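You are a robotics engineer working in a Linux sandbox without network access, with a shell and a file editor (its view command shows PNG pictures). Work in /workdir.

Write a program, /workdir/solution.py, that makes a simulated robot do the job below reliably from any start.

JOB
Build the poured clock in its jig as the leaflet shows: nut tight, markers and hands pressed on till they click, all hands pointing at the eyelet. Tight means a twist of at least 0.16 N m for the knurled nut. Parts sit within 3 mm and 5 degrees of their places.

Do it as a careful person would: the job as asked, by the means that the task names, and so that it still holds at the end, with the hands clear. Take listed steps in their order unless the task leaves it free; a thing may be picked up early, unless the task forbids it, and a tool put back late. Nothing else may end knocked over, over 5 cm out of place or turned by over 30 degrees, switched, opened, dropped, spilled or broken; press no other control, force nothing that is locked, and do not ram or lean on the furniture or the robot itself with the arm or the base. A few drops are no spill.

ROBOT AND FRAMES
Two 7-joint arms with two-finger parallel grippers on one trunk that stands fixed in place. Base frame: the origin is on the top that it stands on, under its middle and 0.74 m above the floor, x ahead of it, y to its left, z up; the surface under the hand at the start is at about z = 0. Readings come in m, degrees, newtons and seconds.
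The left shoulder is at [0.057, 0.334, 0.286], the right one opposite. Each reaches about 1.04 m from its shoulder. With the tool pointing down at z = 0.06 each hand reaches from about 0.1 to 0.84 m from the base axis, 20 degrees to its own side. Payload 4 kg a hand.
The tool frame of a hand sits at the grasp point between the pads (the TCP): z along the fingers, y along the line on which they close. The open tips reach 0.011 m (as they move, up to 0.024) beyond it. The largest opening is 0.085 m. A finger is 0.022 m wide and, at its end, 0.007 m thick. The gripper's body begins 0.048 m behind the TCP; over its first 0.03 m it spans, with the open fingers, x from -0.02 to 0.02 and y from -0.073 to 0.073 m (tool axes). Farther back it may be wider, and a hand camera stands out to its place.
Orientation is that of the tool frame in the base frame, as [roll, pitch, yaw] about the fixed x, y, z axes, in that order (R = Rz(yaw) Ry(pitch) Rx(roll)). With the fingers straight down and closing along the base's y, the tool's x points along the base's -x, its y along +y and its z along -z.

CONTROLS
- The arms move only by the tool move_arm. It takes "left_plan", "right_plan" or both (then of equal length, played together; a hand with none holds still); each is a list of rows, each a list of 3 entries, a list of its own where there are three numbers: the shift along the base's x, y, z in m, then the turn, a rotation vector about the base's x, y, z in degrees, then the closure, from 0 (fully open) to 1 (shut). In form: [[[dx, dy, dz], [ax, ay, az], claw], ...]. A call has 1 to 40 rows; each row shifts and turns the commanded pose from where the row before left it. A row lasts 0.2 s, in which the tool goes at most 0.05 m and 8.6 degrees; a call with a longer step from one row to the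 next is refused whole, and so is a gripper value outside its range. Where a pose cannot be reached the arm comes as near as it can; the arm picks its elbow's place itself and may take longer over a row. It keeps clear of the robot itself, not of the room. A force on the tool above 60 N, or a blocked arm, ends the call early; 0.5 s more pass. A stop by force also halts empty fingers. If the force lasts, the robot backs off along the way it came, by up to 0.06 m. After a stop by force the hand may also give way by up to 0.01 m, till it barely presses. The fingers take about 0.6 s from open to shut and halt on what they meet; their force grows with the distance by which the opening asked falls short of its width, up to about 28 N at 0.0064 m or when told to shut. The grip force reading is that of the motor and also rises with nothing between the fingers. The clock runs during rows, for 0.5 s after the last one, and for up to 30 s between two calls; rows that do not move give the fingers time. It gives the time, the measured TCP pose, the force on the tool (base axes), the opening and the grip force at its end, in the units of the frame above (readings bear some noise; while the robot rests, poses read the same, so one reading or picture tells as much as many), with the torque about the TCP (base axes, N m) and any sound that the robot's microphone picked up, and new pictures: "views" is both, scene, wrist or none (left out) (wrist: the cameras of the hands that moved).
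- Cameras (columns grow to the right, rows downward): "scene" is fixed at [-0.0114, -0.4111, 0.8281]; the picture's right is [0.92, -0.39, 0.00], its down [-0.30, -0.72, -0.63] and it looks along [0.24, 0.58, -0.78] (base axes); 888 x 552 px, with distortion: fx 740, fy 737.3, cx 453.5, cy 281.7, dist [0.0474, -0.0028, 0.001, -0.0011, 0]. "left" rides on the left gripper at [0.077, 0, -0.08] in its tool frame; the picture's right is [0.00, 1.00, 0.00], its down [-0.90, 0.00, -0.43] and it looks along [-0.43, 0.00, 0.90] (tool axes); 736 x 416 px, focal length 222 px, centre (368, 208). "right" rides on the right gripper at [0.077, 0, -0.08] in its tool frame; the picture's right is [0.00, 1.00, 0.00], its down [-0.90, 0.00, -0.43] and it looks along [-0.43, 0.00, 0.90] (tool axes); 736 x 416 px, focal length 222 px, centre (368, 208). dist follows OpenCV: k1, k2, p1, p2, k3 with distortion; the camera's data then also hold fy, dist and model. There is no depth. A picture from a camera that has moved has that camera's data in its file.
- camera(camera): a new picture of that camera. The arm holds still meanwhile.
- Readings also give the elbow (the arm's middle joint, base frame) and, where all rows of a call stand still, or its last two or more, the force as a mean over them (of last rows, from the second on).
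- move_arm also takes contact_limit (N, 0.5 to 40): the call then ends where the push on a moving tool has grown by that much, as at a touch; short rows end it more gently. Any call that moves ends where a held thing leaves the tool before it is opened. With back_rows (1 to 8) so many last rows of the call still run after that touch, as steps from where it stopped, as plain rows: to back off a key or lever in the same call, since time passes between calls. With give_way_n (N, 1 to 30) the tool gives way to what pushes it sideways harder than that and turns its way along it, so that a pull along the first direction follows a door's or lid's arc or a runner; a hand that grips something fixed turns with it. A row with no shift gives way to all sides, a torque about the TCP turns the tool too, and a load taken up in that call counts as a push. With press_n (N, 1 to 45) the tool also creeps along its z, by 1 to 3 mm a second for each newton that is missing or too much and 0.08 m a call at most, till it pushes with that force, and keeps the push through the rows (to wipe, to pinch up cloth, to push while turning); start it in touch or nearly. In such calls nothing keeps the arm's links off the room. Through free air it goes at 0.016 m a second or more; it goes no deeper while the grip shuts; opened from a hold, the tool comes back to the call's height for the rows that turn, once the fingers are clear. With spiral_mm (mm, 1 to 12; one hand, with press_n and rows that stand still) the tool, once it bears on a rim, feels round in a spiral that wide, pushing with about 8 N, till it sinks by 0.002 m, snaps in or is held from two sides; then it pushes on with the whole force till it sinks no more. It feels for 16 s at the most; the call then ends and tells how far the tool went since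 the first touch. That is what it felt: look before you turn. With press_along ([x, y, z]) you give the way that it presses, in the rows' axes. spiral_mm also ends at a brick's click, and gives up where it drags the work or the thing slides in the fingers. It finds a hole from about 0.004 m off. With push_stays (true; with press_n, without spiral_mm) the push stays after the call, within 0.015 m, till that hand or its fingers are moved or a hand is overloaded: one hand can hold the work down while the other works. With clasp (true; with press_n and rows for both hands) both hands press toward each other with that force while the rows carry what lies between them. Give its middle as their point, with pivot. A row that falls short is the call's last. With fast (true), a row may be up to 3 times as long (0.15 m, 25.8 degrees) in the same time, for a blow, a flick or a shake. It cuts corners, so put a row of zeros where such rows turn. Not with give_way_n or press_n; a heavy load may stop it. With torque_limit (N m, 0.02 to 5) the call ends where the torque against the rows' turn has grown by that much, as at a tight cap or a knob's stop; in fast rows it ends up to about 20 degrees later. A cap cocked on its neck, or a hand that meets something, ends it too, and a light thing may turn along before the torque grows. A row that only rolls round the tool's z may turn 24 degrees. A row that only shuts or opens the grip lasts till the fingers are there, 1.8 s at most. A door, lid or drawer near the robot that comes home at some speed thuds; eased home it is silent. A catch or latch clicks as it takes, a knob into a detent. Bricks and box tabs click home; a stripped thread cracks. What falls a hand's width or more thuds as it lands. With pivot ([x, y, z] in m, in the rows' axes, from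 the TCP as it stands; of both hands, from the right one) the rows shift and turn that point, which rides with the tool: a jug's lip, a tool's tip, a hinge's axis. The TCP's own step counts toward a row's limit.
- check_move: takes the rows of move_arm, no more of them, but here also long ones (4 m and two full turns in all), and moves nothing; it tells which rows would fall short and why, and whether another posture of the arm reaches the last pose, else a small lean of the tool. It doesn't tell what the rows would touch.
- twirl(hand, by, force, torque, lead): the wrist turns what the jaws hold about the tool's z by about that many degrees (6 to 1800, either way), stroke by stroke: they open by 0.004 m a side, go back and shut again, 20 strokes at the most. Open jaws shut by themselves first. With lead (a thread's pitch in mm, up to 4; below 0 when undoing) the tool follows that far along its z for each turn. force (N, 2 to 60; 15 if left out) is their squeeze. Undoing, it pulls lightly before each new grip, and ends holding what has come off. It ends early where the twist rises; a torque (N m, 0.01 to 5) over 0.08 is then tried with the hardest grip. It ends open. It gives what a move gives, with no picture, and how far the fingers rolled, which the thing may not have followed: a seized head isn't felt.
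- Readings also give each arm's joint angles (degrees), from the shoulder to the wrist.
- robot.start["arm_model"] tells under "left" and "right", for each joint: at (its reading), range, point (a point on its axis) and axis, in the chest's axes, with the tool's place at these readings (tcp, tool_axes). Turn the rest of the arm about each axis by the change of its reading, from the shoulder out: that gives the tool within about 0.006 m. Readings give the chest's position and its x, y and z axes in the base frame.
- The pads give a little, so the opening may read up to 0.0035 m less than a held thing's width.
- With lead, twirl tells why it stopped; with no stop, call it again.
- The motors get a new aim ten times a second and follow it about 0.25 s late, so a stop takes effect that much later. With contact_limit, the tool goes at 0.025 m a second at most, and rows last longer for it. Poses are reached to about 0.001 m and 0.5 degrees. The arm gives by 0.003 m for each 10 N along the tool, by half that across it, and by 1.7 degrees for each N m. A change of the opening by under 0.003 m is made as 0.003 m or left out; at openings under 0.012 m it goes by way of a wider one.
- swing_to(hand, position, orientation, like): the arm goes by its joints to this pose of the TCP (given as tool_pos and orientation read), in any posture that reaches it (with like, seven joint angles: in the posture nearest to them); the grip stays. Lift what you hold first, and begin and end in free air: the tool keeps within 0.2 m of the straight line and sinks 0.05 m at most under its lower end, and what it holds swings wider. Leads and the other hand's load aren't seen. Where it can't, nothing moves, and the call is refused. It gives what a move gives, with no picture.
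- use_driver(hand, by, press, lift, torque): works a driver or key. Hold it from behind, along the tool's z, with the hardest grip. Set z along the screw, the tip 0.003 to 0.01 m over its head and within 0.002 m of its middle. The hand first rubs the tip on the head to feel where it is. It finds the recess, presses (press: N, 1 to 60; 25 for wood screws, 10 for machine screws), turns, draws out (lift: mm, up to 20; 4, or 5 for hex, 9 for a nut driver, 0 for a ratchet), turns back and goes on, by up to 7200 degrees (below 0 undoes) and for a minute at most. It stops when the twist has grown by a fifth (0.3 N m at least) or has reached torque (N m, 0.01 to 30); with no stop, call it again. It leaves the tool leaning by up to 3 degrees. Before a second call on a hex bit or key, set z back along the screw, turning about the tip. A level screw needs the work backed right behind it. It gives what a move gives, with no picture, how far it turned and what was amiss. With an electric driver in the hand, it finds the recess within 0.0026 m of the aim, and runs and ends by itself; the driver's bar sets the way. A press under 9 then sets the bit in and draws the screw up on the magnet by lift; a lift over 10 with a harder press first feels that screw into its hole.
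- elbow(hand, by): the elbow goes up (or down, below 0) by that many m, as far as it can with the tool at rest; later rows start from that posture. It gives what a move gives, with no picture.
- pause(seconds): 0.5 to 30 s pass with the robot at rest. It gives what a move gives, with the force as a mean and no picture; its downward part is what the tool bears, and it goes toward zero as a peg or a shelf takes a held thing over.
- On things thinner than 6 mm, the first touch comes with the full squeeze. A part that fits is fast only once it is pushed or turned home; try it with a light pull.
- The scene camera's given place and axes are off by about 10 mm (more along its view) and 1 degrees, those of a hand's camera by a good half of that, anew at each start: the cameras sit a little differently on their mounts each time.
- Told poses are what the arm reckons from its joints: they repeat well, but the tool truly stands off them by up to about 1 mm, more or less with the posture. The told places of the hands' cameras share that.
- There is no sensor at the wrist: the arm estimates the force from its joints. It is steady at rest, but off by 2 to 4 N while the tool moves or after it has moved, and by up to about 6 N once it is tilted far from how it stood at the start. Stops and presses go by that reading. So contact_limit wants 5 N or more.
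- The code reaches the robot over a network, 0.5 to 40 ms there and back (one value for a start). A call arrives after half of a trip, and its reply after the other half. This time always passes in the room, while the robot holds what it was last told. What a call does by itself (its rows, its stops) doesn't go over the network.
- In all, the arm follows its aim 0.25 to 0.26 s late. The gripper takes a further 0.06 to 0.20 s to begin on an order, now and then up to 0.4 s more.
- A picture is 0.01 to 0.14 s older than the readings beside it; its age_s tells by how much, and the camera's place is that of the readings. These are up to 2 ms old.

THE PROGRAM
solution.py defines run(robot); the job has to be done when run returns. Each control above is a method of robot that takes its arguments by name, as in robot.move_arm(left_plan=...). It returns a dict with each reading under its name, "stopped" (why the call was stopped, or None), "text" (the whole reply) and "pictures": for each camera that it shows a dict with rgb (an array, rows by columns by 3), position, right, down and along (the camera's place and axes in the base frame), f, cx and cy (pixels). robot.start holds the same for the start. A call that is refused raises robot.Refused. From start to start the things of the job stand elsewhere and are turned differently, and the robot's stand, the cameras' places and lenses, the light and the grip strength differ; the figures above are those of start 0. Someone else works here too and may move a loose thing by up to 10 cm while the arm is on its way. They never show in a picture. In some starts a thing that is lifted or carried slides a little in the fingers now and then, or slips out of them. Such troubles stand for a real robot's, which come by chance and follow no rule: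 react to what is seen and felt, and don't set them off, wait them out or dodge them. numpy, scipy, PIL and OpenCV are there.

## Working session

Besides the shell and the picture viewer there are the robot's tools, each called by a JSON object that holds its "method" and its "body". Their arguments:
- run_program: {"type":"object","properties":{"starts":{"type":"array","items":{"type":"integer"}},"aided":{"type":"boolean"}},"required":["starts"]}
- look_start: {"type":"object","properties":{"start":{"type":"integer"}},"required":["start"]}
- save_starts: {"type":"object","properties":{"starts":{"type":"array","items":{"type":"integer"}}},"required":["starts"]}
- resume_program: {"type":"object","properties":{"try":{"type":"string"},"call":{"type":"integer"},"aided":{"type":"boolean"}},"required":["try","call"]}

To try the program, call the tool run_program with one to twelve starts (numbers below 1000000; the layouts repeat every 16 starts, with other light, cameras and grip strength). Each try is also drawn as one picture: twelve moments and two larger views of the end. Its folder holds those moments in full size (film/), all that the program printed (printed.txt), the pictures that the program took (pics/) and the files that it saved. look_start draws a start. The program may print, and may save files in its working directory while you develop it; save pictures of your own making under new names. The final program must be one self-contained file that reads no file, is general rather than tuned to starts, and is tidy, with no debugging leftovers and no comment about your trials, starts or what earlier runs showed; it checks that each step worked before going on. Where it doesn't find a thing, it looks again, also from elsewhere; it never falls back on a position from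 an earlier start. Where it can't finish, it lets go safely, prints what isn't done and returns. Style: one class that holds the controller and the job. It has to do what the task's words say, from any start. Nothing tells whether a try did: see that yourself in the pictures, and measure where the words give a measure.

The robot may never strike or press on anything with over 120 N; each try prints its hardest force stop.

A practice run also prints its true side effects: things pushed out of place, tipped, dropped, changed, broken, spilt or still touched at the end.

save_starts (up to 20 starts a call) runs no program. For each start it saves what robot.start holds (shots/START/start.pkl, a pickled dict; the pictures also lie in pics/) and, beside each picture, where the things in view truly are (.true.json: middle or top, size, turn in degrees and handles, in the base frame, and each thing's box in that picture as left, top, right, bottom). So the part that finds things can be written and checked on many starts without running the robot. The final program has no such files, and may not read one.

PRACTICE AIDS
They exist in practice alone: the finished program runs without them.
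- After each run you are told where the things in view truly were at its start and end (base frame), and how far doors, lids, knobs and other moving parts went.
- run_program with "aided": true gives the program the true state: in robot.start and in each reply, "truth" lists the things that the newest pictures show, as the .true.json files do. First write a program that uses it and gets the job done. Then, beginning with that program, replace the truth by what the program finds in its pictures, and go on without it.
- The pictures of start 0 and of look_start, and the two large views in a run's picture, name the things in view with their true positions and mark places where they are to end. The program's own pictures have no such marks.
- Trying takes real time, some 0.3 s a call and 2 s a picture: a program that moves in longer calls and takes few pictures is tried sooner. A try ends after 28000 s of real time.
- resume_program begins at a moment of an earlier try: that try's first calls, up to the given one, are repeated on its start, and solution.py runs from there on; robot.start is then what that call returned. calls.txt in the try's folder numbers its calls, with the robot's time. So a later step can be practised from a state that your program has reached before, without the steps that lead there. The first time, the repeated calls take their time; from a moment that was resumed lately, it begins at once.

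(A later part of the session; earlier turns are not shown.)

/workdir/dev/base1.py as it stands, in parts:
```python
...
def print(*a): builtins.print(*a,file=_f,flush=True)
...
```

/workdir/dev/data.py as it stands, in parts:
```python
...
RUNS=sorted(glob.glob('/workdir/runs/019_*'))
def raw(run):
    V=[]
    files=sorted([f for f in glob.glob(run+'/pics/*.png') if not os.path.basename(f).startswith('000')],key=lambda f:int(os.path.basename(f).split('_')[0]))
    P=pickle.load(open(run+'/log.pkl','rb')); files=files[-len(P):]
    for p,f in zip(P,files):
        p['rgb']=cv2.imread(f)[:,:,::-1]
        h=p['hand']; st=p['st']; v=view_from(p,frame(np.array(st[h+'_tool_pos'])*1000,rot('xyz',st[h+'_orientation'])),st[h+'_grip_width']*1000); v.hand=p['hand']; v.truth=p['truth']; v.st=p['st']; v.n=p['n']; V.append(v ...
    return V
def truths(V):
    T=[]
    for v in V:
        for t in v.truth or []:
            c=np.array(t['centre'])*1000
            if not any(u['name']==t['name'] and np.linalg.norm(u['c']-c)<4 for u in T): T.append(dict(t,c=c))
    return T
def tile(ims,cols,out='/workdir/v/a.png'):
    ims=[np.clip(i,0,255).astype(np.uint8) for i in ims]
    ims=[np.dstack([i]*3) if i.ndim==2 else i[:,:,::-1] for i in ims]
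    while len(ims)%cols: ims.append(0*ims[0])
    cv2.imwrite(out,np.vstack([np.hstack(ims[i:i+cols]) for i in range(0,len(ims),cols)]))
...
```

```bash
cd /workdir && cat src/a_head.py src/b_camera.py
```

```text
"""Builds the poured clock in its jig. Lengths are in mm and angles in degrees throughout."""
from types import SimpleNamespace

import cv2
import numpy as np
from scipy import ndimage
from scipy.optimize import least_squares
from scipy.spatial.transform import Rotation

HANDS = ("left", "right")
SIDE = {"left": 1, "right": -1}
OTHER = {"left": "right", "right": "left"}
UP = np.array([0.0, 0.0, 1.0])
FULL_OPENING = 85.0
TRAVEL_Z = 170.0


# ---------------------------------------------------------------- geometry

def rot(axis, angle):
    return Rotation.from_euler(axis, angle, degrees=True).as_matrix()


def frame(position, axes=np.eye(3)):
    pose = np.eye(4)
    pose[:3, :3], pose[:3, 3] = axes, position
    return pose


def shifted(pose, by):
    return frame(pose[:3, 3] + by, pose[:3, :3])


def at_height(pose, z):
    return shifted(pose, UP * (z - pose[2, 3]))


def apply(pose, points):
    return np.asarray(points, float) @ pose[:3, :3].T + pose[:3, 3]


def unit(vectors):
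    return vectors / (np.linalg.norm(vectors, axis=-1, keepdims=True) + 1e-12)


def wrap(angle, period=360.0):
    return (angle + period / 2) % period - period / 2


def bearing(vector):
    return np.degrees(np.arctan2(vector[1], vector[0]))


def toward(angle):
    return np.array([np.cos(np.radians(angle)), np.sin(np.radians(angle)), 0.0])


def apart(a, b):
    """Distance between two places, seen from above."""
    return float(np.hypot(a[0] - b[0], a[1] - b[1]))


def tool_axes(heading, lean=0.0):
    """Fingers down, the camera looking along the heading; a lean points the fingers that way too."""
    return rot("z", heading) @ rot("y", -lean) @ np.diag([-1.0, 1.0, -1.0])


def fingertip(opening):
    """How far the tips reach beyond the TCP."""
    return 10.8 + 0.955 * (np.sqrt(57.12 ** 2 - (opening / 2 - 4.9) ** 2) - 43.0)


def arm_from(model, chest):
    """The arm as a shoulder, an elbow and a wrist, from the robot's own description."""
    points, axes = np.array(model["point"]) * 1000, np.array(model["axis"])

    def span(first, last, along):
        return abs((last - first) @ axes[along])

    chain, signs = np.eye(3), []
    for name, axis, angle in zip("zyzyzyz", axes, model["at"]):
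        signs.append(np.sign(chain[:, "xyz".index(name)] @ axis))
        chain = chain @ rot(name, signs[-1] * angle)
    return SimpleNamespace(shoulder=chest + [*points[0, :2], points[1, 2]], upper=span(points[1], points[3], 2),
                           fore=span(points[3], points[5], 4),
                           hand=span(points[5], np.array(model["tcp"]) * 1000, 6), signs=np.array(signs),
                           flange=chain.T @ np.array(model["tool_axes"]).T, limits=np.array(model["range"]))


def postures(arm, pose):
    """The joint angles that reach a pose, each with a cost that grows near limits and singularities."""
    reach = pose[:3, 3] - arm.hand * pose[:3, 2] - arm.shoulder
    distance = np.linalg.norm(reach)
    bend = (distance ** 2 - arm.upper ** 2 - arm.fore ** 2) / (2 * arm.upper * arm.fore)
    if not np.cos(np.radians(arm.limits[3, 1] - 2)) < bend < np.cos(np.radians(22)):
        return []
    elbow = np.degrees(np.arccos(bend))
    opening = np.degrees(np.arctan2(arm.fore * np.sin(np.radians(elbow)), arm.upper + arm.fore * bend))
    upright = rot("z", bearing(reach)) @ rot("y", np.degrees(np.arccos(reach[2] / distance)) - opening)
    found = []
    for swivel in (0, 25, -25, 50, -50):
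        upper = Rotation.from_rotvec(unit(reach) * swivel, degrees=True).as_matrix() @ upright
        wrist = (upper @ rot("y", elbow)).T @ pose[:3, :3] @ arm.flange.T
        first, second = ([bearing(m[:, 2]), np.degrees(np.arccos(np.clip(m[2, 2], -1, 1))), bearing(m[2] * [-1, 1, 1])]
                         for m in (upper, wrist))
        for flip in (0, 1):
            joints = wrap(arm.signs * [*first, elbow, second[0] + 180 * flip, second[1] * (1 - 2 * flip),
                                       second[2] + 180 * flip])
            margin = np.minimum(joints - arm.limits[:, 0], arm.limits[:, 1] - joints)
            if margin.min() > 2:
                tight = np.maximum(0, 1 - margin / [40, 20, 40, 8, 50, 20, 70]) ** 2
                cost = (2 * tight.sum() + max(0, 1 - abs(joints[5]) / 30) * 2 + max(0, 1 - elbow / 45)
                        + (swivel / 60) ** 2 + (joints[4] / 150) ** 2)
                found.append((cost, joints))
    return sorted(found, key=lambda item: item[0])


def heading_of(pose):
    return bearing(pose[:3, 1]) - 90


def between(start, goal, step, spin=None, least=1):
    """Evenly spaced poses after start up to goal; spin says how far to turn about the vertical."""
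    if spin is None:
        spin = wrap(heading_of(goal) - heading_of(start))
    rest = Rotation.from_matrix(rot("z", -spin) @ goal[:3, :3] @ start[:3, :3].T).as_rotvec(degrees=True)
    shift = goal[:3, 3] - start[:3, 3]
    count = int(np.ceil(max(least, np.linalg.norm(shift) / step, np.hypot(spin, np.linalg.norm(rest)) / 8)))
    return [frame(start[:3, 3] + t * shift,
                  rot("z", t * spin) @ Rotation.from_rotvec(t * rest, degrees=True).as_matrix() @ start[:3, :3])
            for t in np.arange(1, count + 1) / count]


# ---------------------------------------------------------------- pictures

def gripper_boxes(opening):
    """The gripper as convex blocks, each given by its corners in the tool frame."""
    tip, gap = fingertip(opening), opening / 2
    blocks = [[(x, y, z) for x in (-20, 20) for y, z in ((-73, -48), (73, -48), (-45, -110), (45, -110))]]
    for side in (-1, 1):
        blocks.append([(x, side * y, z) for x in (-11, 11)
                       for y, z in ((gap, tip), (gap + 7, tip), (gap, tip - 38), (gap + 15, tip - 38))])
        blocks.append([(x, side * y, z) for x in (-19, 19)
                       for y, z in ((gap, tip - 38), (gap + 24, tip - 38), (8, -48), (73, -48))])
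    return np.array(blocks, float)


def view_from(picture, tool, opening):
    """A picture with its camera as the robot tells it, and the pose and opening of the hand that took it."""
    axes = Rotation.from_matrix(np.array([picture[key] for key in ("right", "down", "along")]).T).as_matrix()
    told = frame(np.array(picture["position"]) * 1000, axes)
    view = SimpleNamespace(raw=np.ascontiguousarray(picture["rgb"]), told=told, tool=tool, opening=opening,
                           f=picture["f"], centre=np.array([picture["cx"], picture["cy"]]) - 0.5)
    return corrected(view, SimpleNamespace(mount=np.eye(4), offset=np.zeros(3), grey=np.full(3, 128.0)))


def corrected(view, camera):
    """Applies what is known of the camera: its mount, its arm's offset and its colour cast."""
    view.pose = view.told @ camera.mount
    hidden = np.zeros(view.raw.shape[:2], np.uint8)
    for block in gripper_boxes(view.opening):
        corners = project(view, apply(view.tool, np.maximum(block, [-99, -99, -85])))
        cv2.fillConvexPoly(hidden, cv2.convexHull(np.clip(corners, -3000, 3000).astype(np.int32)), 1)
    view.clear = 1 - cv2.dilate(hidden, np.ones((5, 5)), borderValue=1).astype(np.float32)
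    view.pose = shifted(view.pose, -camera.offset)
    view.rgb = (view.raw * (128 / camera.grey)).astype(np.float32)
    view.maps = {}
    return view


def project(view, points):
    local = (np.asarray(points, float) - view.pose[:3, 3]) @ view.pose[:3, :3]
    return local[..., :2] / np.maximum(local[..., 2:], 1.0) * view.f + view.centre


def sample(image, pixels, method=cv2.INTER_LINEAR):
    """The image at any array of pixel places; zero outside it."""
    flat = np.clip(pixels, -10, 10000).astype(np.float32).reshape(-1, 2)
    padded = np.concatenate([flat, np.zeros((512 - len(flat) % 512, 2), np.float32)]).reshape(-1, 512, 2)
    values = cv2.remap(image, padded, None, method).reshape(-1, *image.shape[2:])[:len(flat)]
    return values.reshape(pixels.shape[:-1] + image.shape[2:])


def match_features(views):
    """For each spot seen in two views: the views' numbers and the rays to it in the cameras' axes."""
    sift, matcher = cv2.SIFT_create(contrastThreshold=0.015, enable_precise_upscale=True), cv2.BFMatcher()
    features = []
    for view in views:
        points, looks = sift.detectAndCompute(view.raw.mean(2).astype(np.uint8), view.clear.astype(np.uint8))
        small = [i for i, point in enumerate(points) if point.size < 10]
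        flat = (np.array([points[i].pt for i in small]) - view.centre) / view.f
        features.append((unit(np.c_[flat, np.ones(len(flat))]), looks[small]))
    pairs = np.array([(i, j, *features[i][0][best.queryIdx], *features[j][0][best.trainIdx])
                      for i in range(len(views)) for j in range(i)
                      if np.linalg.norm(views[i].told[:3, 3] - views[j].told[:3, 3]) > 40
                      for best, second in matcher.knnMatch(features[i][1], features[j][1], k=2)
                      if best.distance < 0.75 * second.distance])
    pairs = pairs[np.linalg.norm(pairs[:, 2:5] - pairs[:, 5:], axis=1) > 0.03]
    return pairs[:, :2].astype(int), pairs[:, 2:].reshape(-1, 2, 3)


def nudge(x):
    """The small motion that three shifts and a rotation vector stand for."""
    return frame(x[:3], Rotation.from_rotvec(x[3:6], degrees=True).as_matrix())


def measure_camera(views):
    """The mount and colour cast of a hand's camera, from spots that its views have in common."""
    numbers, rays = match_features(views)
    told = np.array([view.told for view in views])

    def lines(x):
        poses = (told @ nudge(x))[numbers]
        return poses[..., :3, 3], np.einsum("npij,npj->npi", poses[..., :3, :3], rays)

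    def misses(x):
        origins, ways = lines(x)
        normals = np.cross((origins[:, 1] - origins[:, 0])[:, None], ways)
        return views[0].f * (normals[:, 0] * ways[:, 1]).sum(1) / np.linalg.norm(normals, axis=(1, 2))

    x = np.zeros(6)
    for scale in (8, 3, 1, 0.4):
        x = least_squares(misses, x, loss="cauchy", f_scale=scale, x_scale=[3, 3, 3, 1, 1, 1]).x
    origins, ways = lines(x)
    good = (abs(misses(x)) < 0.7) & ((ways[:, 0] * ways[:, 1]).sum(1) < 0.97)
    across = np.eye(3) - ways[good, :, :, None] * ways[good, :, None, :]
    spots = np.linalg.solve(across.sum(1), np.einsum("npij,npj->ni", across, origins[good])[..., None])[..., 0]
    pixels = np.concatenate([view.raw[view.clear > 0][::9] for view in views]).astype(float)
    plain = np.ptp(pixels, axis=1) < 0.22 * pixels.max(1)
    return SimpleNamespace(mount=nudge(x), offset=np.zeros(3), grey=np.median(pixels[plain], 0), spots=spots)


def edge_field(image, blur=0.8):
    """Edge direction at twice its angle, with a length from 0 to 1 that tells how clear the edge is."""
    smooth = cv2.GaussianBlur(image, (0, 0), blur)
    dx, dy = (cv2.Sobel(smooth, cv2.CV_32F, a, 1 - a, scale=0.125) for a in (1, 0))
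    xx, yy, xy = (dx * dx).sum(2), (dy * dy).sum(2), (dx * dy).sum(2)
    return np.dstack([xx - yy, 2 * xy]) / (xx + yy + 80 / blur)[..., None]


def ramp(values, low, high):
    return np.clip((values - low) / (high - low), 0, 1)


def layer(view, name):
    """The view's edge field, or how well each pixel fits the named tint, from 0 to 1."""
    if name not in view.maps:
        red, green, blue = np.moveaxis(cv2.GaussianBlur(view.rgb, (0, 0), 0.7) + 1, 2, 0)
        light = (red + green + blue) / 3
        plain = ramp(np.ptp([red, green, blue], axis=0) / light, 0.26, 0.12)
        typical = np.median(light[view.clear > 0])

        def around():
            return cv2.medianBlur(np.clip(light / 2, 0, 255).astype(np.uint8), 45) * np.float32(2) + 1

        view.maps[name] = {
            "edges": lambda: edge_field(view.rgb),
            "plain": lambda: plain,
            "table": lambda: plain * ramp(light / around(), 1.22, 1.12) * ramp(light / typical, 0.4, 0.55),
            "white": lambda: plain * ramp(light / around(), 1.05, 1.3),
            "black": lambda: ramp(np.maximum(red, green) / typical, 0.8, 0.6) * ramp(blue / red, 0.6, 0.8),
            "brass": lambda: ramp(blue / green, 0.7, 0.55) * ramp(green / red, 0.6, 0.72) * ramp(green / red, 1.12, 1.04),
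            "red": lambda: ramp(green / red, 0.56, 0.42) * ramp(blue / green, 0.65, 0.85),
            "wood": lambda: ramp(blue / red, 0.8, 0.65) * ramp(green / red, 0.5, 0.6) * ramp(green / red, 0.98, 0.9),
        }[name]().astype(np.float32)
    return view.maps[name]
```

```bash
cd /workdir && cat src/c_shapes.py src/d_find.py
```

```text
# ---------------------------------------------------------------- the kit's parts as shapes

def circle(radius, at=(0, 0)):
    angles = np.linspace(0, 2 * np.pi, int(np.clip(radius * 3, 12, 90)), endpoint=False)
    return np.c_[np.cos(angles), np.sin(angles)] * radius + at


def square(half):
    return np.array([(half, half), (-half, half), (-half, -half), (half, -half)], float)


def contour(corners, z, spacing=None):
    """Points, tangents and lengths round a level loop: at its corners, or spaced along its sides."""
    corners = np.c_[corners, np.full(len(corners), z)]
    sides = np.roll(corners, -1, 0) - corners
    lengths = np.linalg.norm(sides, axis=1)
    if spacing is None:
        return np.c_[corners, unit(sides + np.roll(sides, 1, 0)), lengths]
    return np.vstack([stroke(corner, corner + side, spacing) for corner, side in zip(corners, sides)])


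def stroke(start, end, spacing):
    length = np.linalg.norm(end - start)
    count = int(np.ceil(length / spacing))
    along = (np.arange(count)[:, None] + 0.5) / count
    return np.c_[start + along * (end - start), np.tile([*(end - start) / length, length / count], (count, 1))]


def solid(corners, low, high, spacing=None):
    """An upright convex body; without a spacing it is round, and its sides show only as an outline."""
    corners = np.array(corners, float)
    normals = unit((np.roll(corners, -1, 0) - corners)[:, ::-1] * [1, -1])
    planes = np.vstack([np.c_[normals, 0 * normals[:, 0], (normals * corners).sum(1)], [0, 0, 1, high], [0, 0, -1, -low]])
    rims = [contour(corners, z, spacing) for z in ((low, high) if high - low > 2 else (high,))]
    return SimpleNamespace(corners=corners, low=low, high=high, planes=planes, rims=np.vstack(rims))


def outline(part, eye):
    """The edges of a part that show from the eye, all in the part's own frame."""
    edges = part.lines + [body.rims for body in part.solids]
    for body in part.solids:
        facing = body.planes[:-2, :3] @ eye > body.planes[:-2, 3]
        if body.high - body.low > 4:
            edges += [stroke(np.r_[corner, body.low + 0.5], np.r_[corner, body.high - 0.5], 2)
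                      for corner in body.corners[facing != np.roll(facing, 1)]]
    edges = np.vstack(edges)
    for body in part.solids:
        outside = edges[:, :3] @ body.planes[:, :3].T - body.planes[:, 3] + 0.05
        rate = (eye - edges[:, :3]) @ body.planes[:, :3].T + 1e-9
        enter = np.where(rate < 0, -outside / rate, 0).max(1)
        leave = np.where(rate > 0, -outside / rate, 1).min(1)
        edges = edges[np.maximum(enter, 0) > leave]
    return edges


def part(name, solids, lines=(), tint=None, paint=(), rings=(), **facts):
    """A part: its edges, points that show its tint, and the radii of the circles on its top."""
    return SimpleNamespace(name=name, solids=solids, lines=list(lines), tint=tint, paint=np.array(paint, float),
                           rings=rings, **facts)


def washer(name, radius, thickness, tint):
    paint = np.c_[circle((radius + BORE) / 2)[::3], np.full(len(circle((radius + BORE) / 2)[::3]), thickness)]
    return part(name, [solid(circle(radius), 0, thickness)], [contour(circle(BORE), thickness)], tint, paint,
                (radius, BORE), top=thickness, width=2 * radius, repeat=0, rests=(16.0,))


def marker(name, radius, peg, tint):
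    return part(name, [solid(circle(radius), 5, 15), solid(circle(peg), 0, 5)], tint=tint,
                paint=[(0, 0, 6), (0, 0, 10), (0, 0, 14)], top=15.0, width=2 * radius, peg=2 * peg, repeat=0,
                rests=(0.0, TRAY_TOP - 5))


def clock_hand(name, hub, bore, top, blade, length, tint, seat):
    taper = length - 2.5 * blade
    shape = [(hub - 1, -blade), (taper, -blade), (length, -0.5), (length, 0.5), (taper, blade), (hub - 1, blade)]
    paint = [(x, 0, top - 1) for x in (-0.7 * hub, 0.7 * hub, 0.4 * length, 0.7 * length)]
    return part(name, [solid(circle(hub), 0, top), solid(shape, 3.5, 5, 2.5)],
                [contour(circle(bore), top)] if bore else [], tint, paint, (hub, bore) if bore else (hub,),
                top=top, width=2 * hub, repeat=360, rests=(14.0,), seat=seat, length=length)


def jig_wall(start):
    arc = np.array([toward(angle)[:2] for angle in np.arange(start, start + 151, 15)])
    return contour(np.vstack([81 * arc, 68 * arc[::-1]]), 46, 7)


BORE = 5.15
TRAY_TOP = 14.0
EYELET = 50.0
HOURS = [74 * toward(-30 * hour) for hour in range(12)]

JIG = part("jig", [solid(circle(2.8, (EYELET, 0)), 20, 55)],
           [jig_wall(-75), jig_wall(105), contour(square(34), 34, 5), contour(square(28.7), 34, 5)],
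           rings=(68, 81), top=46.0, repeat=360, rests=(0.0,))
MOVEMENT = part("movement", [solid(square(28), 0, 16, 3), solid(circle(5), 16, 36.5), solid(circle(3.5), 36.5, 44),
                             solid(circle(2), 44, 50)], tint="black", paint=np.c_[square(18), [16] * 4], top=16.0,
                width=56.0, repeat=90, rests=(0.0,))
FACE = part("face", [solid(circle(90), 0, 6)],
            [contour(circle(5.1), 6), contour(circle(3.5, (EYELET, 0)), 6), contour(circle(6.2, (EYELET, 0)), 6)]
            + [contour(circle(3.8 if hour % 3 else 4.8, place[:2]), 6) for hour, place in enumerate(HOURS)],
            rings=(90,), top=6.0, width=180.0, repeat=360, rests=(45.0,))
RUBBER = washer("rubber washer", 13.6, 3.0, "black")
STEEL = washer("steel washer", 12.0, 1.6, "plain")
NUT = washer("nut", 11.4, 8.0, "brass")
LARGE = marker("large marker", 8.0, 3.3, "brass")
SMALL = marker("small marker", 6.0, 2.5, "white")
HOUR_HAND = clock_hand("hour hand", 8.1, 3.5, 5.8, 4.6, 50.0, "black", 65.0)
MINUTE_HAND = clock_hand("minute hand", 7.1, 2.1, 5.8, 3.5, 66.0, "white", 71.0)
SECOND_HAND = clock_hand("second hand", 5.1, 0, 7.8, 1.2, 72.0, "red", 77.0)
TRAY_HOLE = part("tray hole", [], [contour(circle(3.6), 0)], "wood", np.c_[circle(9)[::3], [0] * 9], (3.6,),
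                 top=0.0, repeat=0, rests=(TRAY_TOP,))


def resting_poses(part, levels, fallen=False):
    """How a part may rest with its middle over the origin: upright on each level, or also toppled."""
    turns = np.arange(0, part.repeat, 3 if part is FACE else 6) if part.repeat else [0]
    poses = [frame(UP * level, rot("z", turn)) for level in levels for turn in turns]
    if part in (LARGE, SMALL):
        for level in levels if fallen else levels[:1]:
            poses.append(frame(UP * (level + 15), rot("y", 180)))
            poses += [frame(UP * (level + part.width / 2) - 10 * toward(turn), rot("z", turn) @ rot("y", 90))
                      for turn in range(0, 360, 20)]
    return poses


# ---------------------------------------------------------------- finding parts in pictures

def grid_over(low, high, cell):
    xs, ys = (np.arange(a, b, cell) for a, b in zip(low, high))
    return np.stack(np.meshgrid(xs, ys, [0.0], indexing="ij"), -1)[:, :, 0]


def from_above(views, grid, read):
    """The mean over the views of what they show at the points of a level grid; near views count most."""
    total, weights = 0, 1e-3
    for view in views:
        pixels = project(view, grid)
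        weight = cv2.erode(sample(view.clear, pixels), np.ones((3, 3))) * nearness(view, grid)
        total = total + np.atleast_3d(read(view, pixels)) * weight[..., None]
        weights = weights + weight
    return (total / weights[..., None]).astype(np.float32)


def nearness(view, points):
    """Falls with the distance from the camera and with the slant of the sight line."""
    way = view.pose[:3, 3] - points
    return (200 * abs(way[..., 2]) / (way ** 2).sum(-1)) ** 2


def likely_places(views, part, level, low, high, count):
    """Where the views agree on the part's tint and on the circles of its top."""
    cell = 3.0 if part in (JIG, FACE, MOVEMENT) else 1.5
    grid = grid_over(low, high, cell) + UP * (level + (11 if part in (LARGE, SMALL) else part.top))
    size = max(part.rings) if part.rings else part.width / 2
    across = grid_over(*np.outer([-1, 1], [1, 1]) * (np.ceil(size * 1.8 / cell) + [[0], [0.5]]) * cell, cell)
    radius, angle = np.linalg.norm(across, axis=2), np.arctan2(across[..., 0], across[..., 1])

    def match(image, kernel, scale):
        return cv2.filter2D(image, -1, kernel / scale.sum(), borderType=cv2.BORDER_CONSTANT)

    score = 1.0
    if part.tint:
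        tint = from_above(views, grid, lambda view, pixels: sample(layer(view, part.tint), pixels))[..., 0]
        inner, outer = radius < size * 0.9, (radius > size * 1.3) & (radius < size * 1.8)
        score = match(tint, outer, outer) if part is TRAY_HOLE else match(tint, inner, inner)
        if not part.rings:
            score = score - 0.8 * match(tint, outer, outer)
    if part.rings:
        field = from_above(views, grid, lambda view, pixels: edge_field(sample(view.rgb, pixels), 0.6))
        band = sum(np.exp(-((radius - ring) / cell) ** 2) for ring in part.rings)
        score = score * np.maximum(0, sum(match(field[..., i], band * wave(2 * angle), band)
                                          for i, wave in enumerate((np.cos, np.sin))))
    peaks = np.argwhere((score == ndimage.maximum_filter(score, int(2 * size / cell) | 1)) & (score > 0.06))
    peaks = sorted(map(tuple, peaks), key=lambda peak: -score[peak])[:count]
    return [(score[peak], grid[peak] * [1, 1, 0]) for peak in peaks]


def best_views(views, place, count):
    worth = [sample(view.clear, project(view, place + np.c_[square(8), [0] * 4])).min() * nearness(view, place)
             for view in views]
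    return [views[i] for i in np.argsort(worth)[::-1][:count] if worth[i] > 0.15 * max(worth)]


def projected_edges(view, part, pose):
    """A part's visible edge points, and their pixel places, normals and lengths in the view."""
    edges = outline(part, apply(np.linalg.inv(pose), view.pose[:3, 3]))
    pixels = project(view, apply(pose, edges[:, :3]))
    along = project(view, apply(pose, edges[:, :3] + 0.1 * edges[:, 3:6])) - pixels
    seen = sample(view.clear, pixels) > 0.9
    lengths = np.linalg.norm(along, axis=1) * 10 * edges[:, 6]
    return edges[seen, :3], pixels[seen], unit(along[seen, ::-1] * [1, -1]), lengths[seen]


def best_shift(views, part, pose, shifts):
    """Tries a pose at each shift: edges found count for it, edges missing against it."""
    total = np.zeros(len(shifts))
    for view in views:
        points, _, normals, lengths = projected_edges(view, part, pose)
        field = sample(layer(view, "edges"), project(view, apply(pose, points) + shifts[:, None]))
        doubled = np.c_[normals[:, 0] ** 2 - normals[:, 1] ** 2, 2 * normals.prod(1)]
        total += ((field * doubled).sum(2) - 0.3) @ lengths
    return total.max(), shifted(pose, shifts[total.argmax()])


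def nearest_edges(view, pixels, normals, reach):
    """How far along its normal each pixel's edge lies, and how sure that edge is."""
    steps = np.arange(-reach - 1, reach + 1.01, 0.25)
    line = pixels[:, None] + normals[:, None] * steps[:, None]
    profile = sum(sample(view.rgb, line + side * normals[:, None, ::-1] * [1, -1], cv2.INTER_CUBIC)
                  for side in (-0.7, 0, 0.7)) / 3
    slope, steps = np.linalg.norm(profile[:, 4:] - profile[:, :-4], axis=2), steps[3:-3]
    before, here, after = slope[:, :-2], slope[:, 1:-1], slope[:, 2:]
    worth = (here >= after) * (here > before) * np.sqrt(here) * np.exp(-(steps / reach) ** 2)
    best = np.arange(len(pixels)), worth.argmax(1)
    bend = np.minimum(before[best] - 2 * here[best] + after[best], -1e-6)
    offsets = steps[best[1]] + np.clip(0.125 * (before[best] - after[best]) / bend, -0.25, 0.25)
    return offsets, ramp(here[best], 4, 18) * (worth.max(1) > 0)


def refine(views, part, pose, loose=(3, 3, 0.01, 0.01, 0.01, 5), reaches=(2.5, 1.5, 1, 1)):
    """Draws a pose onto the edges in the views; loose says how far each shift and turn may be off."""
    start, total = pose, np.zeros(6)
    pivot = frame(apply(pose, UP * (10 if part in (LARGE, SMALL) else 0)))
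    for reach in reaches:
        rows = []
        for view in views:
            points, pixels, normals, lengths = projected_edges(view, part, pose)
            points = apply(pose, points)
            lever = np.radians(points - pivot[:3, 3] - total[:3])
            motions = [*np.eye(3), *(np.cross(axis, lever) for axis in np.eye(3))]
            rates = [((project(view, points + 0.01 * motion) - pixels) * normals).sum(1) * 100 for motion in motions]
            rows.append(np.column_stack([*nearest_edges(view, pixels, normals, reach), lengths, *rates]))
        rows = np.vstack(rows)
        offsets, sure, lengths, rates = rows[:, 0], rows[:, 1], rows[:, 2], rows[:, 3:]
        prior, change = 1 / np.square(loose), np.zeros(6)
        for _ in range(8):
            weights = sure / (1 + ((offsets - rates @ change) / (0.35 * reach)) ** 2) ** 2
            change = np.linalg.solve((rates.T * weights) @ rates + np.diag(prior),
                                     (rates.T * weights) @ offsets - prior * total)
        total += change
        pose = pivot @ nudge(total) @ np.linalg.inv(pivot) @ start
    hits = sure * np.exp(-((offsets - rates @ change) / 0.7) ** 2)
    return SimpleNamespace(part=part, pose=pose, place=pivot[:3, 3] + total[:3], tint=tint_of(views, part, pose),
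                           fit=hits @ lengths / (lengths.sum() + 1), gain=(hits - 0.35) @ lengths / len(views))


def tint_of(views, part, pose):
    if not part.tint:
        return 1.0
    pixels = [project(view, apply(pose, part.paint)) for view in views]
    seen = np.array([sample(view.clear, at) for view, at in zip(views, pixels)])
    tints = np.array([sample(layer(view, part.tint), at) for view, at in zip(views, pixels)])
    return float((tints * seen).sum() / (seen.sum() + 0.01))


def identify(views, part, place, poses, span):
    """The resting pose near a place that best explains the views."""
    shifts = grid_over([-span] * 2, [span + 0.1] * 2, 1.25).reshape(-1, 3)
    tried = sorted((best_shift(views, part, shifted(pose, place * [1, 1, 0]), shifts) for pose in poses),
                   key=lambda item: -item[0])
    return max((refine(views, part, pose) for _, pose in tried[:3]), key=lambda found: found.gain)
```

```bash
cd /workdir && cat dev/survey0.py dev/harness.py dev/data.py dev/t_cal.py
```

```text
class ClockBuilder:
    def __init__(self, robot):
        self.robot = robot
        self.state = robot.start
        chest = np.array(robot.start["chest position"]) * 1000
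        self.arms = {hand: arm_from(robot.start["arm_model"][hand], chest) for hand in HANDS}
        self.aim = {hand: self.pose(hand) for hand in HANDS}
        self.opening = {hand: FULL_OPENING for hand in HANDS}

    def pose(self, hand):
        return frame(np.array(self.state[hand + "_tool_pos"]) * 1000, rot("xyz", self.state[hand + "_orientation"]))

    def rows(self, hand, poses):
        claw = 1 - self.opening[hand] / FULL_OPENING
        return [[((b[:3, 3] - a[:3, 3]) / 1000).tolist(),
                 Rotation.from_matrix(b[:3, :3] @ a[:3, :3].T).as_rotvec(degrees=True).tolist(), claw]
                for a, b in zip([self.aim[hand]] + poses, poses)]

    def follow(self, hand, poses, **options):
        for first in range(0, len(poses), 40):
            part = poses[first:first + 40]
            self.state = self.robot.move_arm(**{hand + "_plan": self.rows(hand, part)}, **options)
            self.aim[hand] = part[-1] if np.linalg.norm(self.pose(hand)[:3, 3] - part[-1][:3, 3]) < 2 else self.pose(hand)

    def reachable(self, hand, poses):
        sparse = poses[::-int(np.ceil(len(poses) / 40))][::-1]
        return "fall short" not in self.robot.check_move(**{hand + "_plan": self.rows(hand, sparse)})["text"]

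    def spins(self, hand, goal):
        arm, start = self.arms[hand], self.aim[hand]
        first, last = (bearing(pose[:3, 3] - arm.hand * pose[:3, 2] - arm.shoulder) for pose in (start, goal))
        short = wrap(heading_of(goal) - heading_of(start))
        roll = self.state[hand + "_joint angles"][6] * arm.signs[6] + wrap(last - first)
        return sorted((short, short - np.copysign(360, short)), key=lambda spin: abs(roll - spin) + 0.3 * abs(spin))

    def travel(self, hand, goal):
        for spin in self.spins(hand, goal):
            poses = between(self.aim[hand], goal, 45, spin)
            if self.reachable(hand, poses):
                self.follow(hand, poses)
                return True
        return self.swing(hand, goal)

    def swing(self, hand, goal):
        for _, joints in postures(self.arms[hand], goal)[:3]:
            try:
                self.state = self.robot.swing_to(hand=hand, position=(goal[:3, 3] / 1000).tolist(), like=joints.tolist(),
                    orientation=Rotation.from_matrix(goal[:3, :3]).as_euler("xyz", degrees=True).tolist())
            except self.robot.Refused:
                continue
            self.aim[hand] = goal
            return True
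        dbg('no swing', goal[:3, 3])
        return False

SURVEY = {"left": [(330, 340, 250, 45, 0), (330, 90, 250, 15, 0), (300, -50, 220, 90, 20), (300, 130, 250, 100, -20), (260, 0, 250, 170, 0), (400, 130, 220, 180, -15), (330, 230, 250, 180, 15), (300, 60, 230, 235, 0), (350, 340, 250, 250, 0)],
          "right": [(330, -270, 250, -40, 0), (330, -20, 250, -15, 0), (300, -50, 220, -90, 20), (320, -320, 250, -100, 0), (330, -400, 250, -180, 0), (400, -130, 220, -180, -15), (240, -190, 260, -170, 15), (240, 40, 250, -180, 0), (300, -100, 240, -235, -20), (320, -370, 250, -250, 0)]}
def dev_main(robot):
    b = ClockBuilder(robot)
    T={}
    def shot(h):
        b.follow(h,[b.aim[h]]*2)
        for t in robot.camera(camera=h)['truth']: T[(t['name'],tuple(np.round(np.array(t['centre'][:2])/0.001)))]=t
    def park(h): b.travel(h, frame([350, 490*SIDE[h], 260], tool_axes(110*SIDE[h] if h=='right' else 110)))
    def close(h,p,k=0,z=90):
        C=[]
        for hh in ([h] if h else HANDS):
          for heading in range(0,360,20):
            for lean in (0,-15,-30):
                R=tool_axes(heading,lean); P=frame([p[0],p[1],z],R)
                if apply(P,[77,0,-80])[0]>540: continue
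                q=postures(b.arms[hh],frame([p[0],p[1],30],R))
                if q and postures(b.arms[hh],P): C.append((q[0][0]+abs(lean)/15+(hh=='left')*0.7+abs(wrap(heading-heading_of(b.aim[hh])-k))/200,hh,P))
        C.sort(key=lambda c:c[0])
        for c,hh,P in C[:4]:
            if hh!=h and hh=='left': continue
            if b.travel(hh,P): shot(hh); return
    b.travel("right", frame([380, -480, 260], tool_axes(-70)))
    for h in HANDS:
        for x, y, z, heading, lean in SURVEY[h]:
            R = tool_axes(heading, lean)
            if b.travel(h, frame(np.array([x, y, z]) - R @ [77, 0, -80], R)): shot(h)
        things=[(n,np.array(t['centre'])*1000,t['tilt']) for (n,_),t in T.items()]
        if h=='left':
            for n,p,t in things:
                if 'movement' in n: close(h,p,z=110)
                if 'face' in n: close(h,p,z=130)
            b.travel(h, frame([330, 480, 260], tool_axes(150)))
        else:
            for n,p,t in things:
                if 'minute' in n: close(h,[p[0]-150,p[1]],z=130); close(h,[p[0]-25,p[1]],z=100)
            for n,p,t in things:
                if 'steel' in n: close(h,p,z=100)
            k=0
            for n,p,t in things:
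                if 'marker' in n and t>20: close(h,p); close(h,p,90); close(h,p,-180)
                elif 'marker' in n and k<3: k+=1; close(h,p)


# ======== DEV HARNESS
import pickle as _pk, time as _tm, traceback as _tb
np.set_printoptions(precision=1, suppress=True, linewidth=200)
_F = open('dbg.txt', 'w')
def dbg(*a): print(*a, file=_F, flush=True)
class Spy:
    def __init__(s, robot):
        s.r = robot; s.start = robot.start; s.Refused = robot.Refused; s.n = 0; s.st = robot.start; s.pics = []; s.truth = robot.start.get('truth'); s.t0 = _tm.time()
    def __getattr__(s, name):
        def call(**kw):
            s.n += 1
            try: r = getattr(s.r, name)(**kw)
            except s.Refused as e:
                dbg('#%d' % s.n, name, 'REFUSED', str(e)[:200]); raise
            if 'time' in r: s.st = r
            if r.get('truth'): s.truth = r['truth']
            if name == 'camera':
                h = kw['camera']; p = {k: v for k, v in r['pictures'][h].items() if k != 'rgb'}
                p.update(n=s.n, hand=h, truth=r.get('truth'), st={k: v for k, v in s.st.items() if k not in ('pictures', 'text', 'truth', 'arm_model')})
                s.pics.append(p); dbg('#%d cam %s' % (s.n, h[0]))
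            elif name == 'check_move':
                if 'every row' not in r['text']: dbg('#%d check' % s.n, r['text'][:230].replace('\n', ' | '))
            else:
                hs = [h for h in HANDS if h + '_plan' in kw or kw.get('hand') == h]
                ex = [l[:110] for l in r['text'].split('\n') if not l.startswith(('time', 'left', 'right', 'chest'))]
                opt = {k: v for k, v in kw.items() if not k.endswith('_plan') and k not in ('hand', 'position', 'orientation', 'like')}
                dbg('#%d t%.0f' % (s.n, r['time']), name[:5], *['%s %s %s w%.1f F%s q%s' % (h[0], np.array(r[h + '_tool_pos']) * 1000, np.round(r[h + '_orientation']).astype(int), r[h + '_grip_width'] * 1000, np.array(r[h + '_ft_force']), np.round(r[h + '_joint angles']).astype(int)) for h in hs], opt or '', ex or '')
            return r
        return call
    def save(s):
        _pk.dump(s.pics, open('log.pkl', 'wb')); dbg('REAL %.0f s, cpu %.0f s, %d pics' % (_tm.time() - s.t0, _tm.process_time(), len(s.pics)))
def run(robot):
    spy = Spy(robot)
    try: dev_main(spy)
    except Exception:
        dbg(_tb.format_exc()); print(_tb.format_exc()[-600:])
    spy.save()
import pickle,glob,os,sys,time
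for f in sorted(glob.glob('/workdir/src/*.py')): exec(compile(open(f).read(),f,'exec'))
np.set_printoptions(precision=2,suppress=True,linewidth=170)
RUNS=sorted(glob.glob('/workdir/runs/019_*'))
def raw(run):
    V=[]
    files=sorted([f for f in glob.glob(run+'/pics/*.png') if not os.path.basename(f).startswith('000')],key=lambda f:int(os.path.basename(f).split('_')[0]))
    P=pickle.load(open(run+'/log.pkl','rb')); files=files[-len(P):]
    for p,f in zip(P,files):
        p['rgb']=cv2.imread(f)[:,:,::-1]
        h=p['hand']; st=p['st']; v=view_from(p,frame(np.array(st[h+'_tool_pos'])*1000,rot('xyz',st[h+'_orientation'])),st[h+'_grip_width']*1000); v.hand=p['hand']; v.truth=p['truth']; v.st=p['st']; v.n=p['n']; V.append(v)
    return V
def truths(V):
    T=[]
    for v in V:
        for t in v.truth or []:
            c=np.array(t['centre'])*1000
            if not any(u['name']==t['name'] and np.linalg.norm(u['c']-c)<4 for u in T): T.append(dict(t,c=c))
    return T
def tile(ims,cols,out='/workdir/v/a.png'):
    ims=[np.clip(i,0,255).astype(np.uint8) for i in ims]
    ims=[np.dstack([i]*3) if i.ndim==2 else i[:,:,::-1] for i in ims]
    while len(ims)%cols: ims.append(0*ims[0])
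    cv2.imwrite(out,np.vstack([np.hstack(ims[i:i+cols]) for i in range(0,len(ims),cols)]))
def load(run):
    V=raw(run); cal=pickle.load(open(run+'/cal.pkl','rb'))
    for v in V:
        corrected(v,cal[v.hand])
    L=[v for v in V if v.hand=='left']; R=[v for v in V if v.hand=='right']
    return SimpleNamespace(all=V,survey=L[:9]+R[:10],close=L[9:]+R[10:],truth=truths(V),name=run[-3:],cal=cal)
def crop(v,p,half=30,z=3):
    c=project(v,p); M=np.array([[z,0,half*z-c[0]*z],[0,z,half*z-c[1]*z]],float)
    return cv2.warpAffine(v.rgb,M,(2*half*z,2*half*z),flags=cv2.INTER_CUBIC),M
def tcp(v): return np.array(v.st[v.hand+'_tool_pos'])*1000
if os.path.exists('/workdir/v/a.png'): os.remove('/workdir/v/a.png')

def draw(v,f,half=30,z=3,col=(255,0,255)):
    im,M=crop(v,f.place+UP*f.part.top/2,half,z); im=np.clip(im,0,255).astype(np.uint8)
    for u in projected_edges(v,f.part,f.pose)[1]@M[:,:2].T+M[:,2]: cv2.circle(im,tuple(np.round(u*16).astype(int)),12,col,-1,cv2.LINE_AA,4)
    return im
exec(open('/workdir/dev/data.py').read())
ims=[]
for run in RUNS:
    V=raw(run); out={}
    for h,n in (('left',9),('right',10)):
        A=[v for v in V if v.hand==h]; S=A[:n]; t=time.time()
        c=measure_camera(S); c2=measure_camera(A)
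        for v in A: corrected(v,c)
        P=likely_places(S,JIG,0,(0,-550),(560,450),2)
        vs=best_views(S,P[0][1]+UP*46,5)
        f=identify(vs,JIG,P[0][1],resting_poses(JIG,[0]),3)
        f=refine(best_views(S,P[0][1]+UP*46,9),JIG,f.pose,(3,3,3,.01,.01,5))
        per=np.array([refine([v],JIG,f.pose,(3,3,3,.01,.01,5)).place-f.place for v in best_views(A,P[0][1]+UP*46,7)])
        rv=lambda M:np.r_[M[:3,3],Rotation.from_matrix(M[:3,:3]).as_rotvec(degrees=True)]
        print(run[-3:],h[0],'d',(rv(c2.mount)-rv(c.mount))[:3],len(c.spots),[round(float(p[0]),2) for p in P],f.place,'%.1f fit %.2f'%(bearing(f.pose[:3,0]),f.fit),'sd',per.std(0),'%.1fs'%(time.time()-t))
        out[h]=c
        if len(ims)<4: ims.append(draw(vs[0],f,95,2))
    pickle.dump(out,open(run+'/cal.pkl','wb'))
tile(ims,4)
```

```bash
cd /workdir && cat > dev/t_show.py <<'EOF'
exec(open('/workdir/dev/data.py').read())
run=[r for r in RUNS if r.endswith(sys.argv[1])][0]
V=raw(run); h=sys.argv[2]
A=[v for v in V if v.hand==h]
a,b=int(sys.argv[3]),int(sys.argv[4])
tile([v.raw for v in A[a:b]],2)
for t in truths(V): print(t['name'],t['c'].round(0),t.get('tilt'),t.get('turn'), np.round(np.array(t['size'])*1000))
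EOF
python dev/t_show.py 118 right 0 8; cat tl.py | head -30
```

```text
clock movement [486. 124.  27.] 0 None [56. 56. 55.]
poured clock face [241.  31.  48.] 0 None [180. 180.   6.]
rubber washer [ 390. -347.   18.] 0 None [27. 27.  3.]
steel washer [ 418. -390.   17.] 0 None [23. 23.  2.]
large hour marker [ 158. -258.    8.] 0 None [16. 16. 15.]
small hour marker [ 195. -365.    8.] 0 None [12. 12. 15.]
small hour marker [ 318. -419.   16.] 0 None [12. 12. 15.]
large hour marker [ 149. -487.    8.] 0 None [16. 16. 15.]
small hour marker [ 242. -293.    8.] 0 None [12. 12. 15.]
small hour marker [ 132. -425.    8.] 0 None [12. 12. 15.]
large hour marker [ 139. -337.    8.] 0 None [16. 16. 15.]
small hour marker [ 318. -457.   16.] 0 None [12. 12. 15.]
small hour marker [ 198. -276.    8.] 0 None [12. 12. 15.]
large hour marker [ 318. -381.   16.] 0 None [16. 16. 15.]
small hour marker [ 242. -419.   16.] 0 None [12. 12. 15.]
small hour marker [ 280. -457.   16.] 0 None [12. 12. 15.]
import json,pickle
for s in range(16):
    T={}
    for c in ['scene','left','right']:
        for t in json.load(open(f'shots/{s}/pics/000_{c}.true.json'))['things']:
            T[(t['name'],tuple(t['centre']))]=t
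    d=pickle.load(open(f'shots/{s}/start.pkl','rb'))
    print('==',s,d['left_tool_pos'],d['left_orientation'],d['right_tool_pos'],d['right_orientation'],d['chest position'],d['pictures']['left']['f'],d['pictures']['right']['f'],d['pictures']['left']['rgb'].shape)
    line=[]
    for k in sorted(T):
        t=T[k]; n=t['name']
        n={'clock movement':'MOV','poured clock face':'FACE','large hour marker':'L','small hour marker':'s','knurled nut':'NUT','rubber washer':'RW','steel washer':'SW'}.get(n,n)
        ex={a:b for a,b in t.items() if a not in('name','centre','size','yaw','tilt','foot_top_z','box')}
        line.append(f"{n}({t['centre'][0]*1000:.0f},{t['centre'][1]*1000:.0f},{t['centre'][2]*1000:.0f}"+(f" y{t['yaw']:.0f}" if n not in 'Ls' or t['tilt'] else '')+(f" T{t['tilt']}" if t['tilt'] else '')+(str(ex) if ex else '')+")")
    print(' '.join(line))
```

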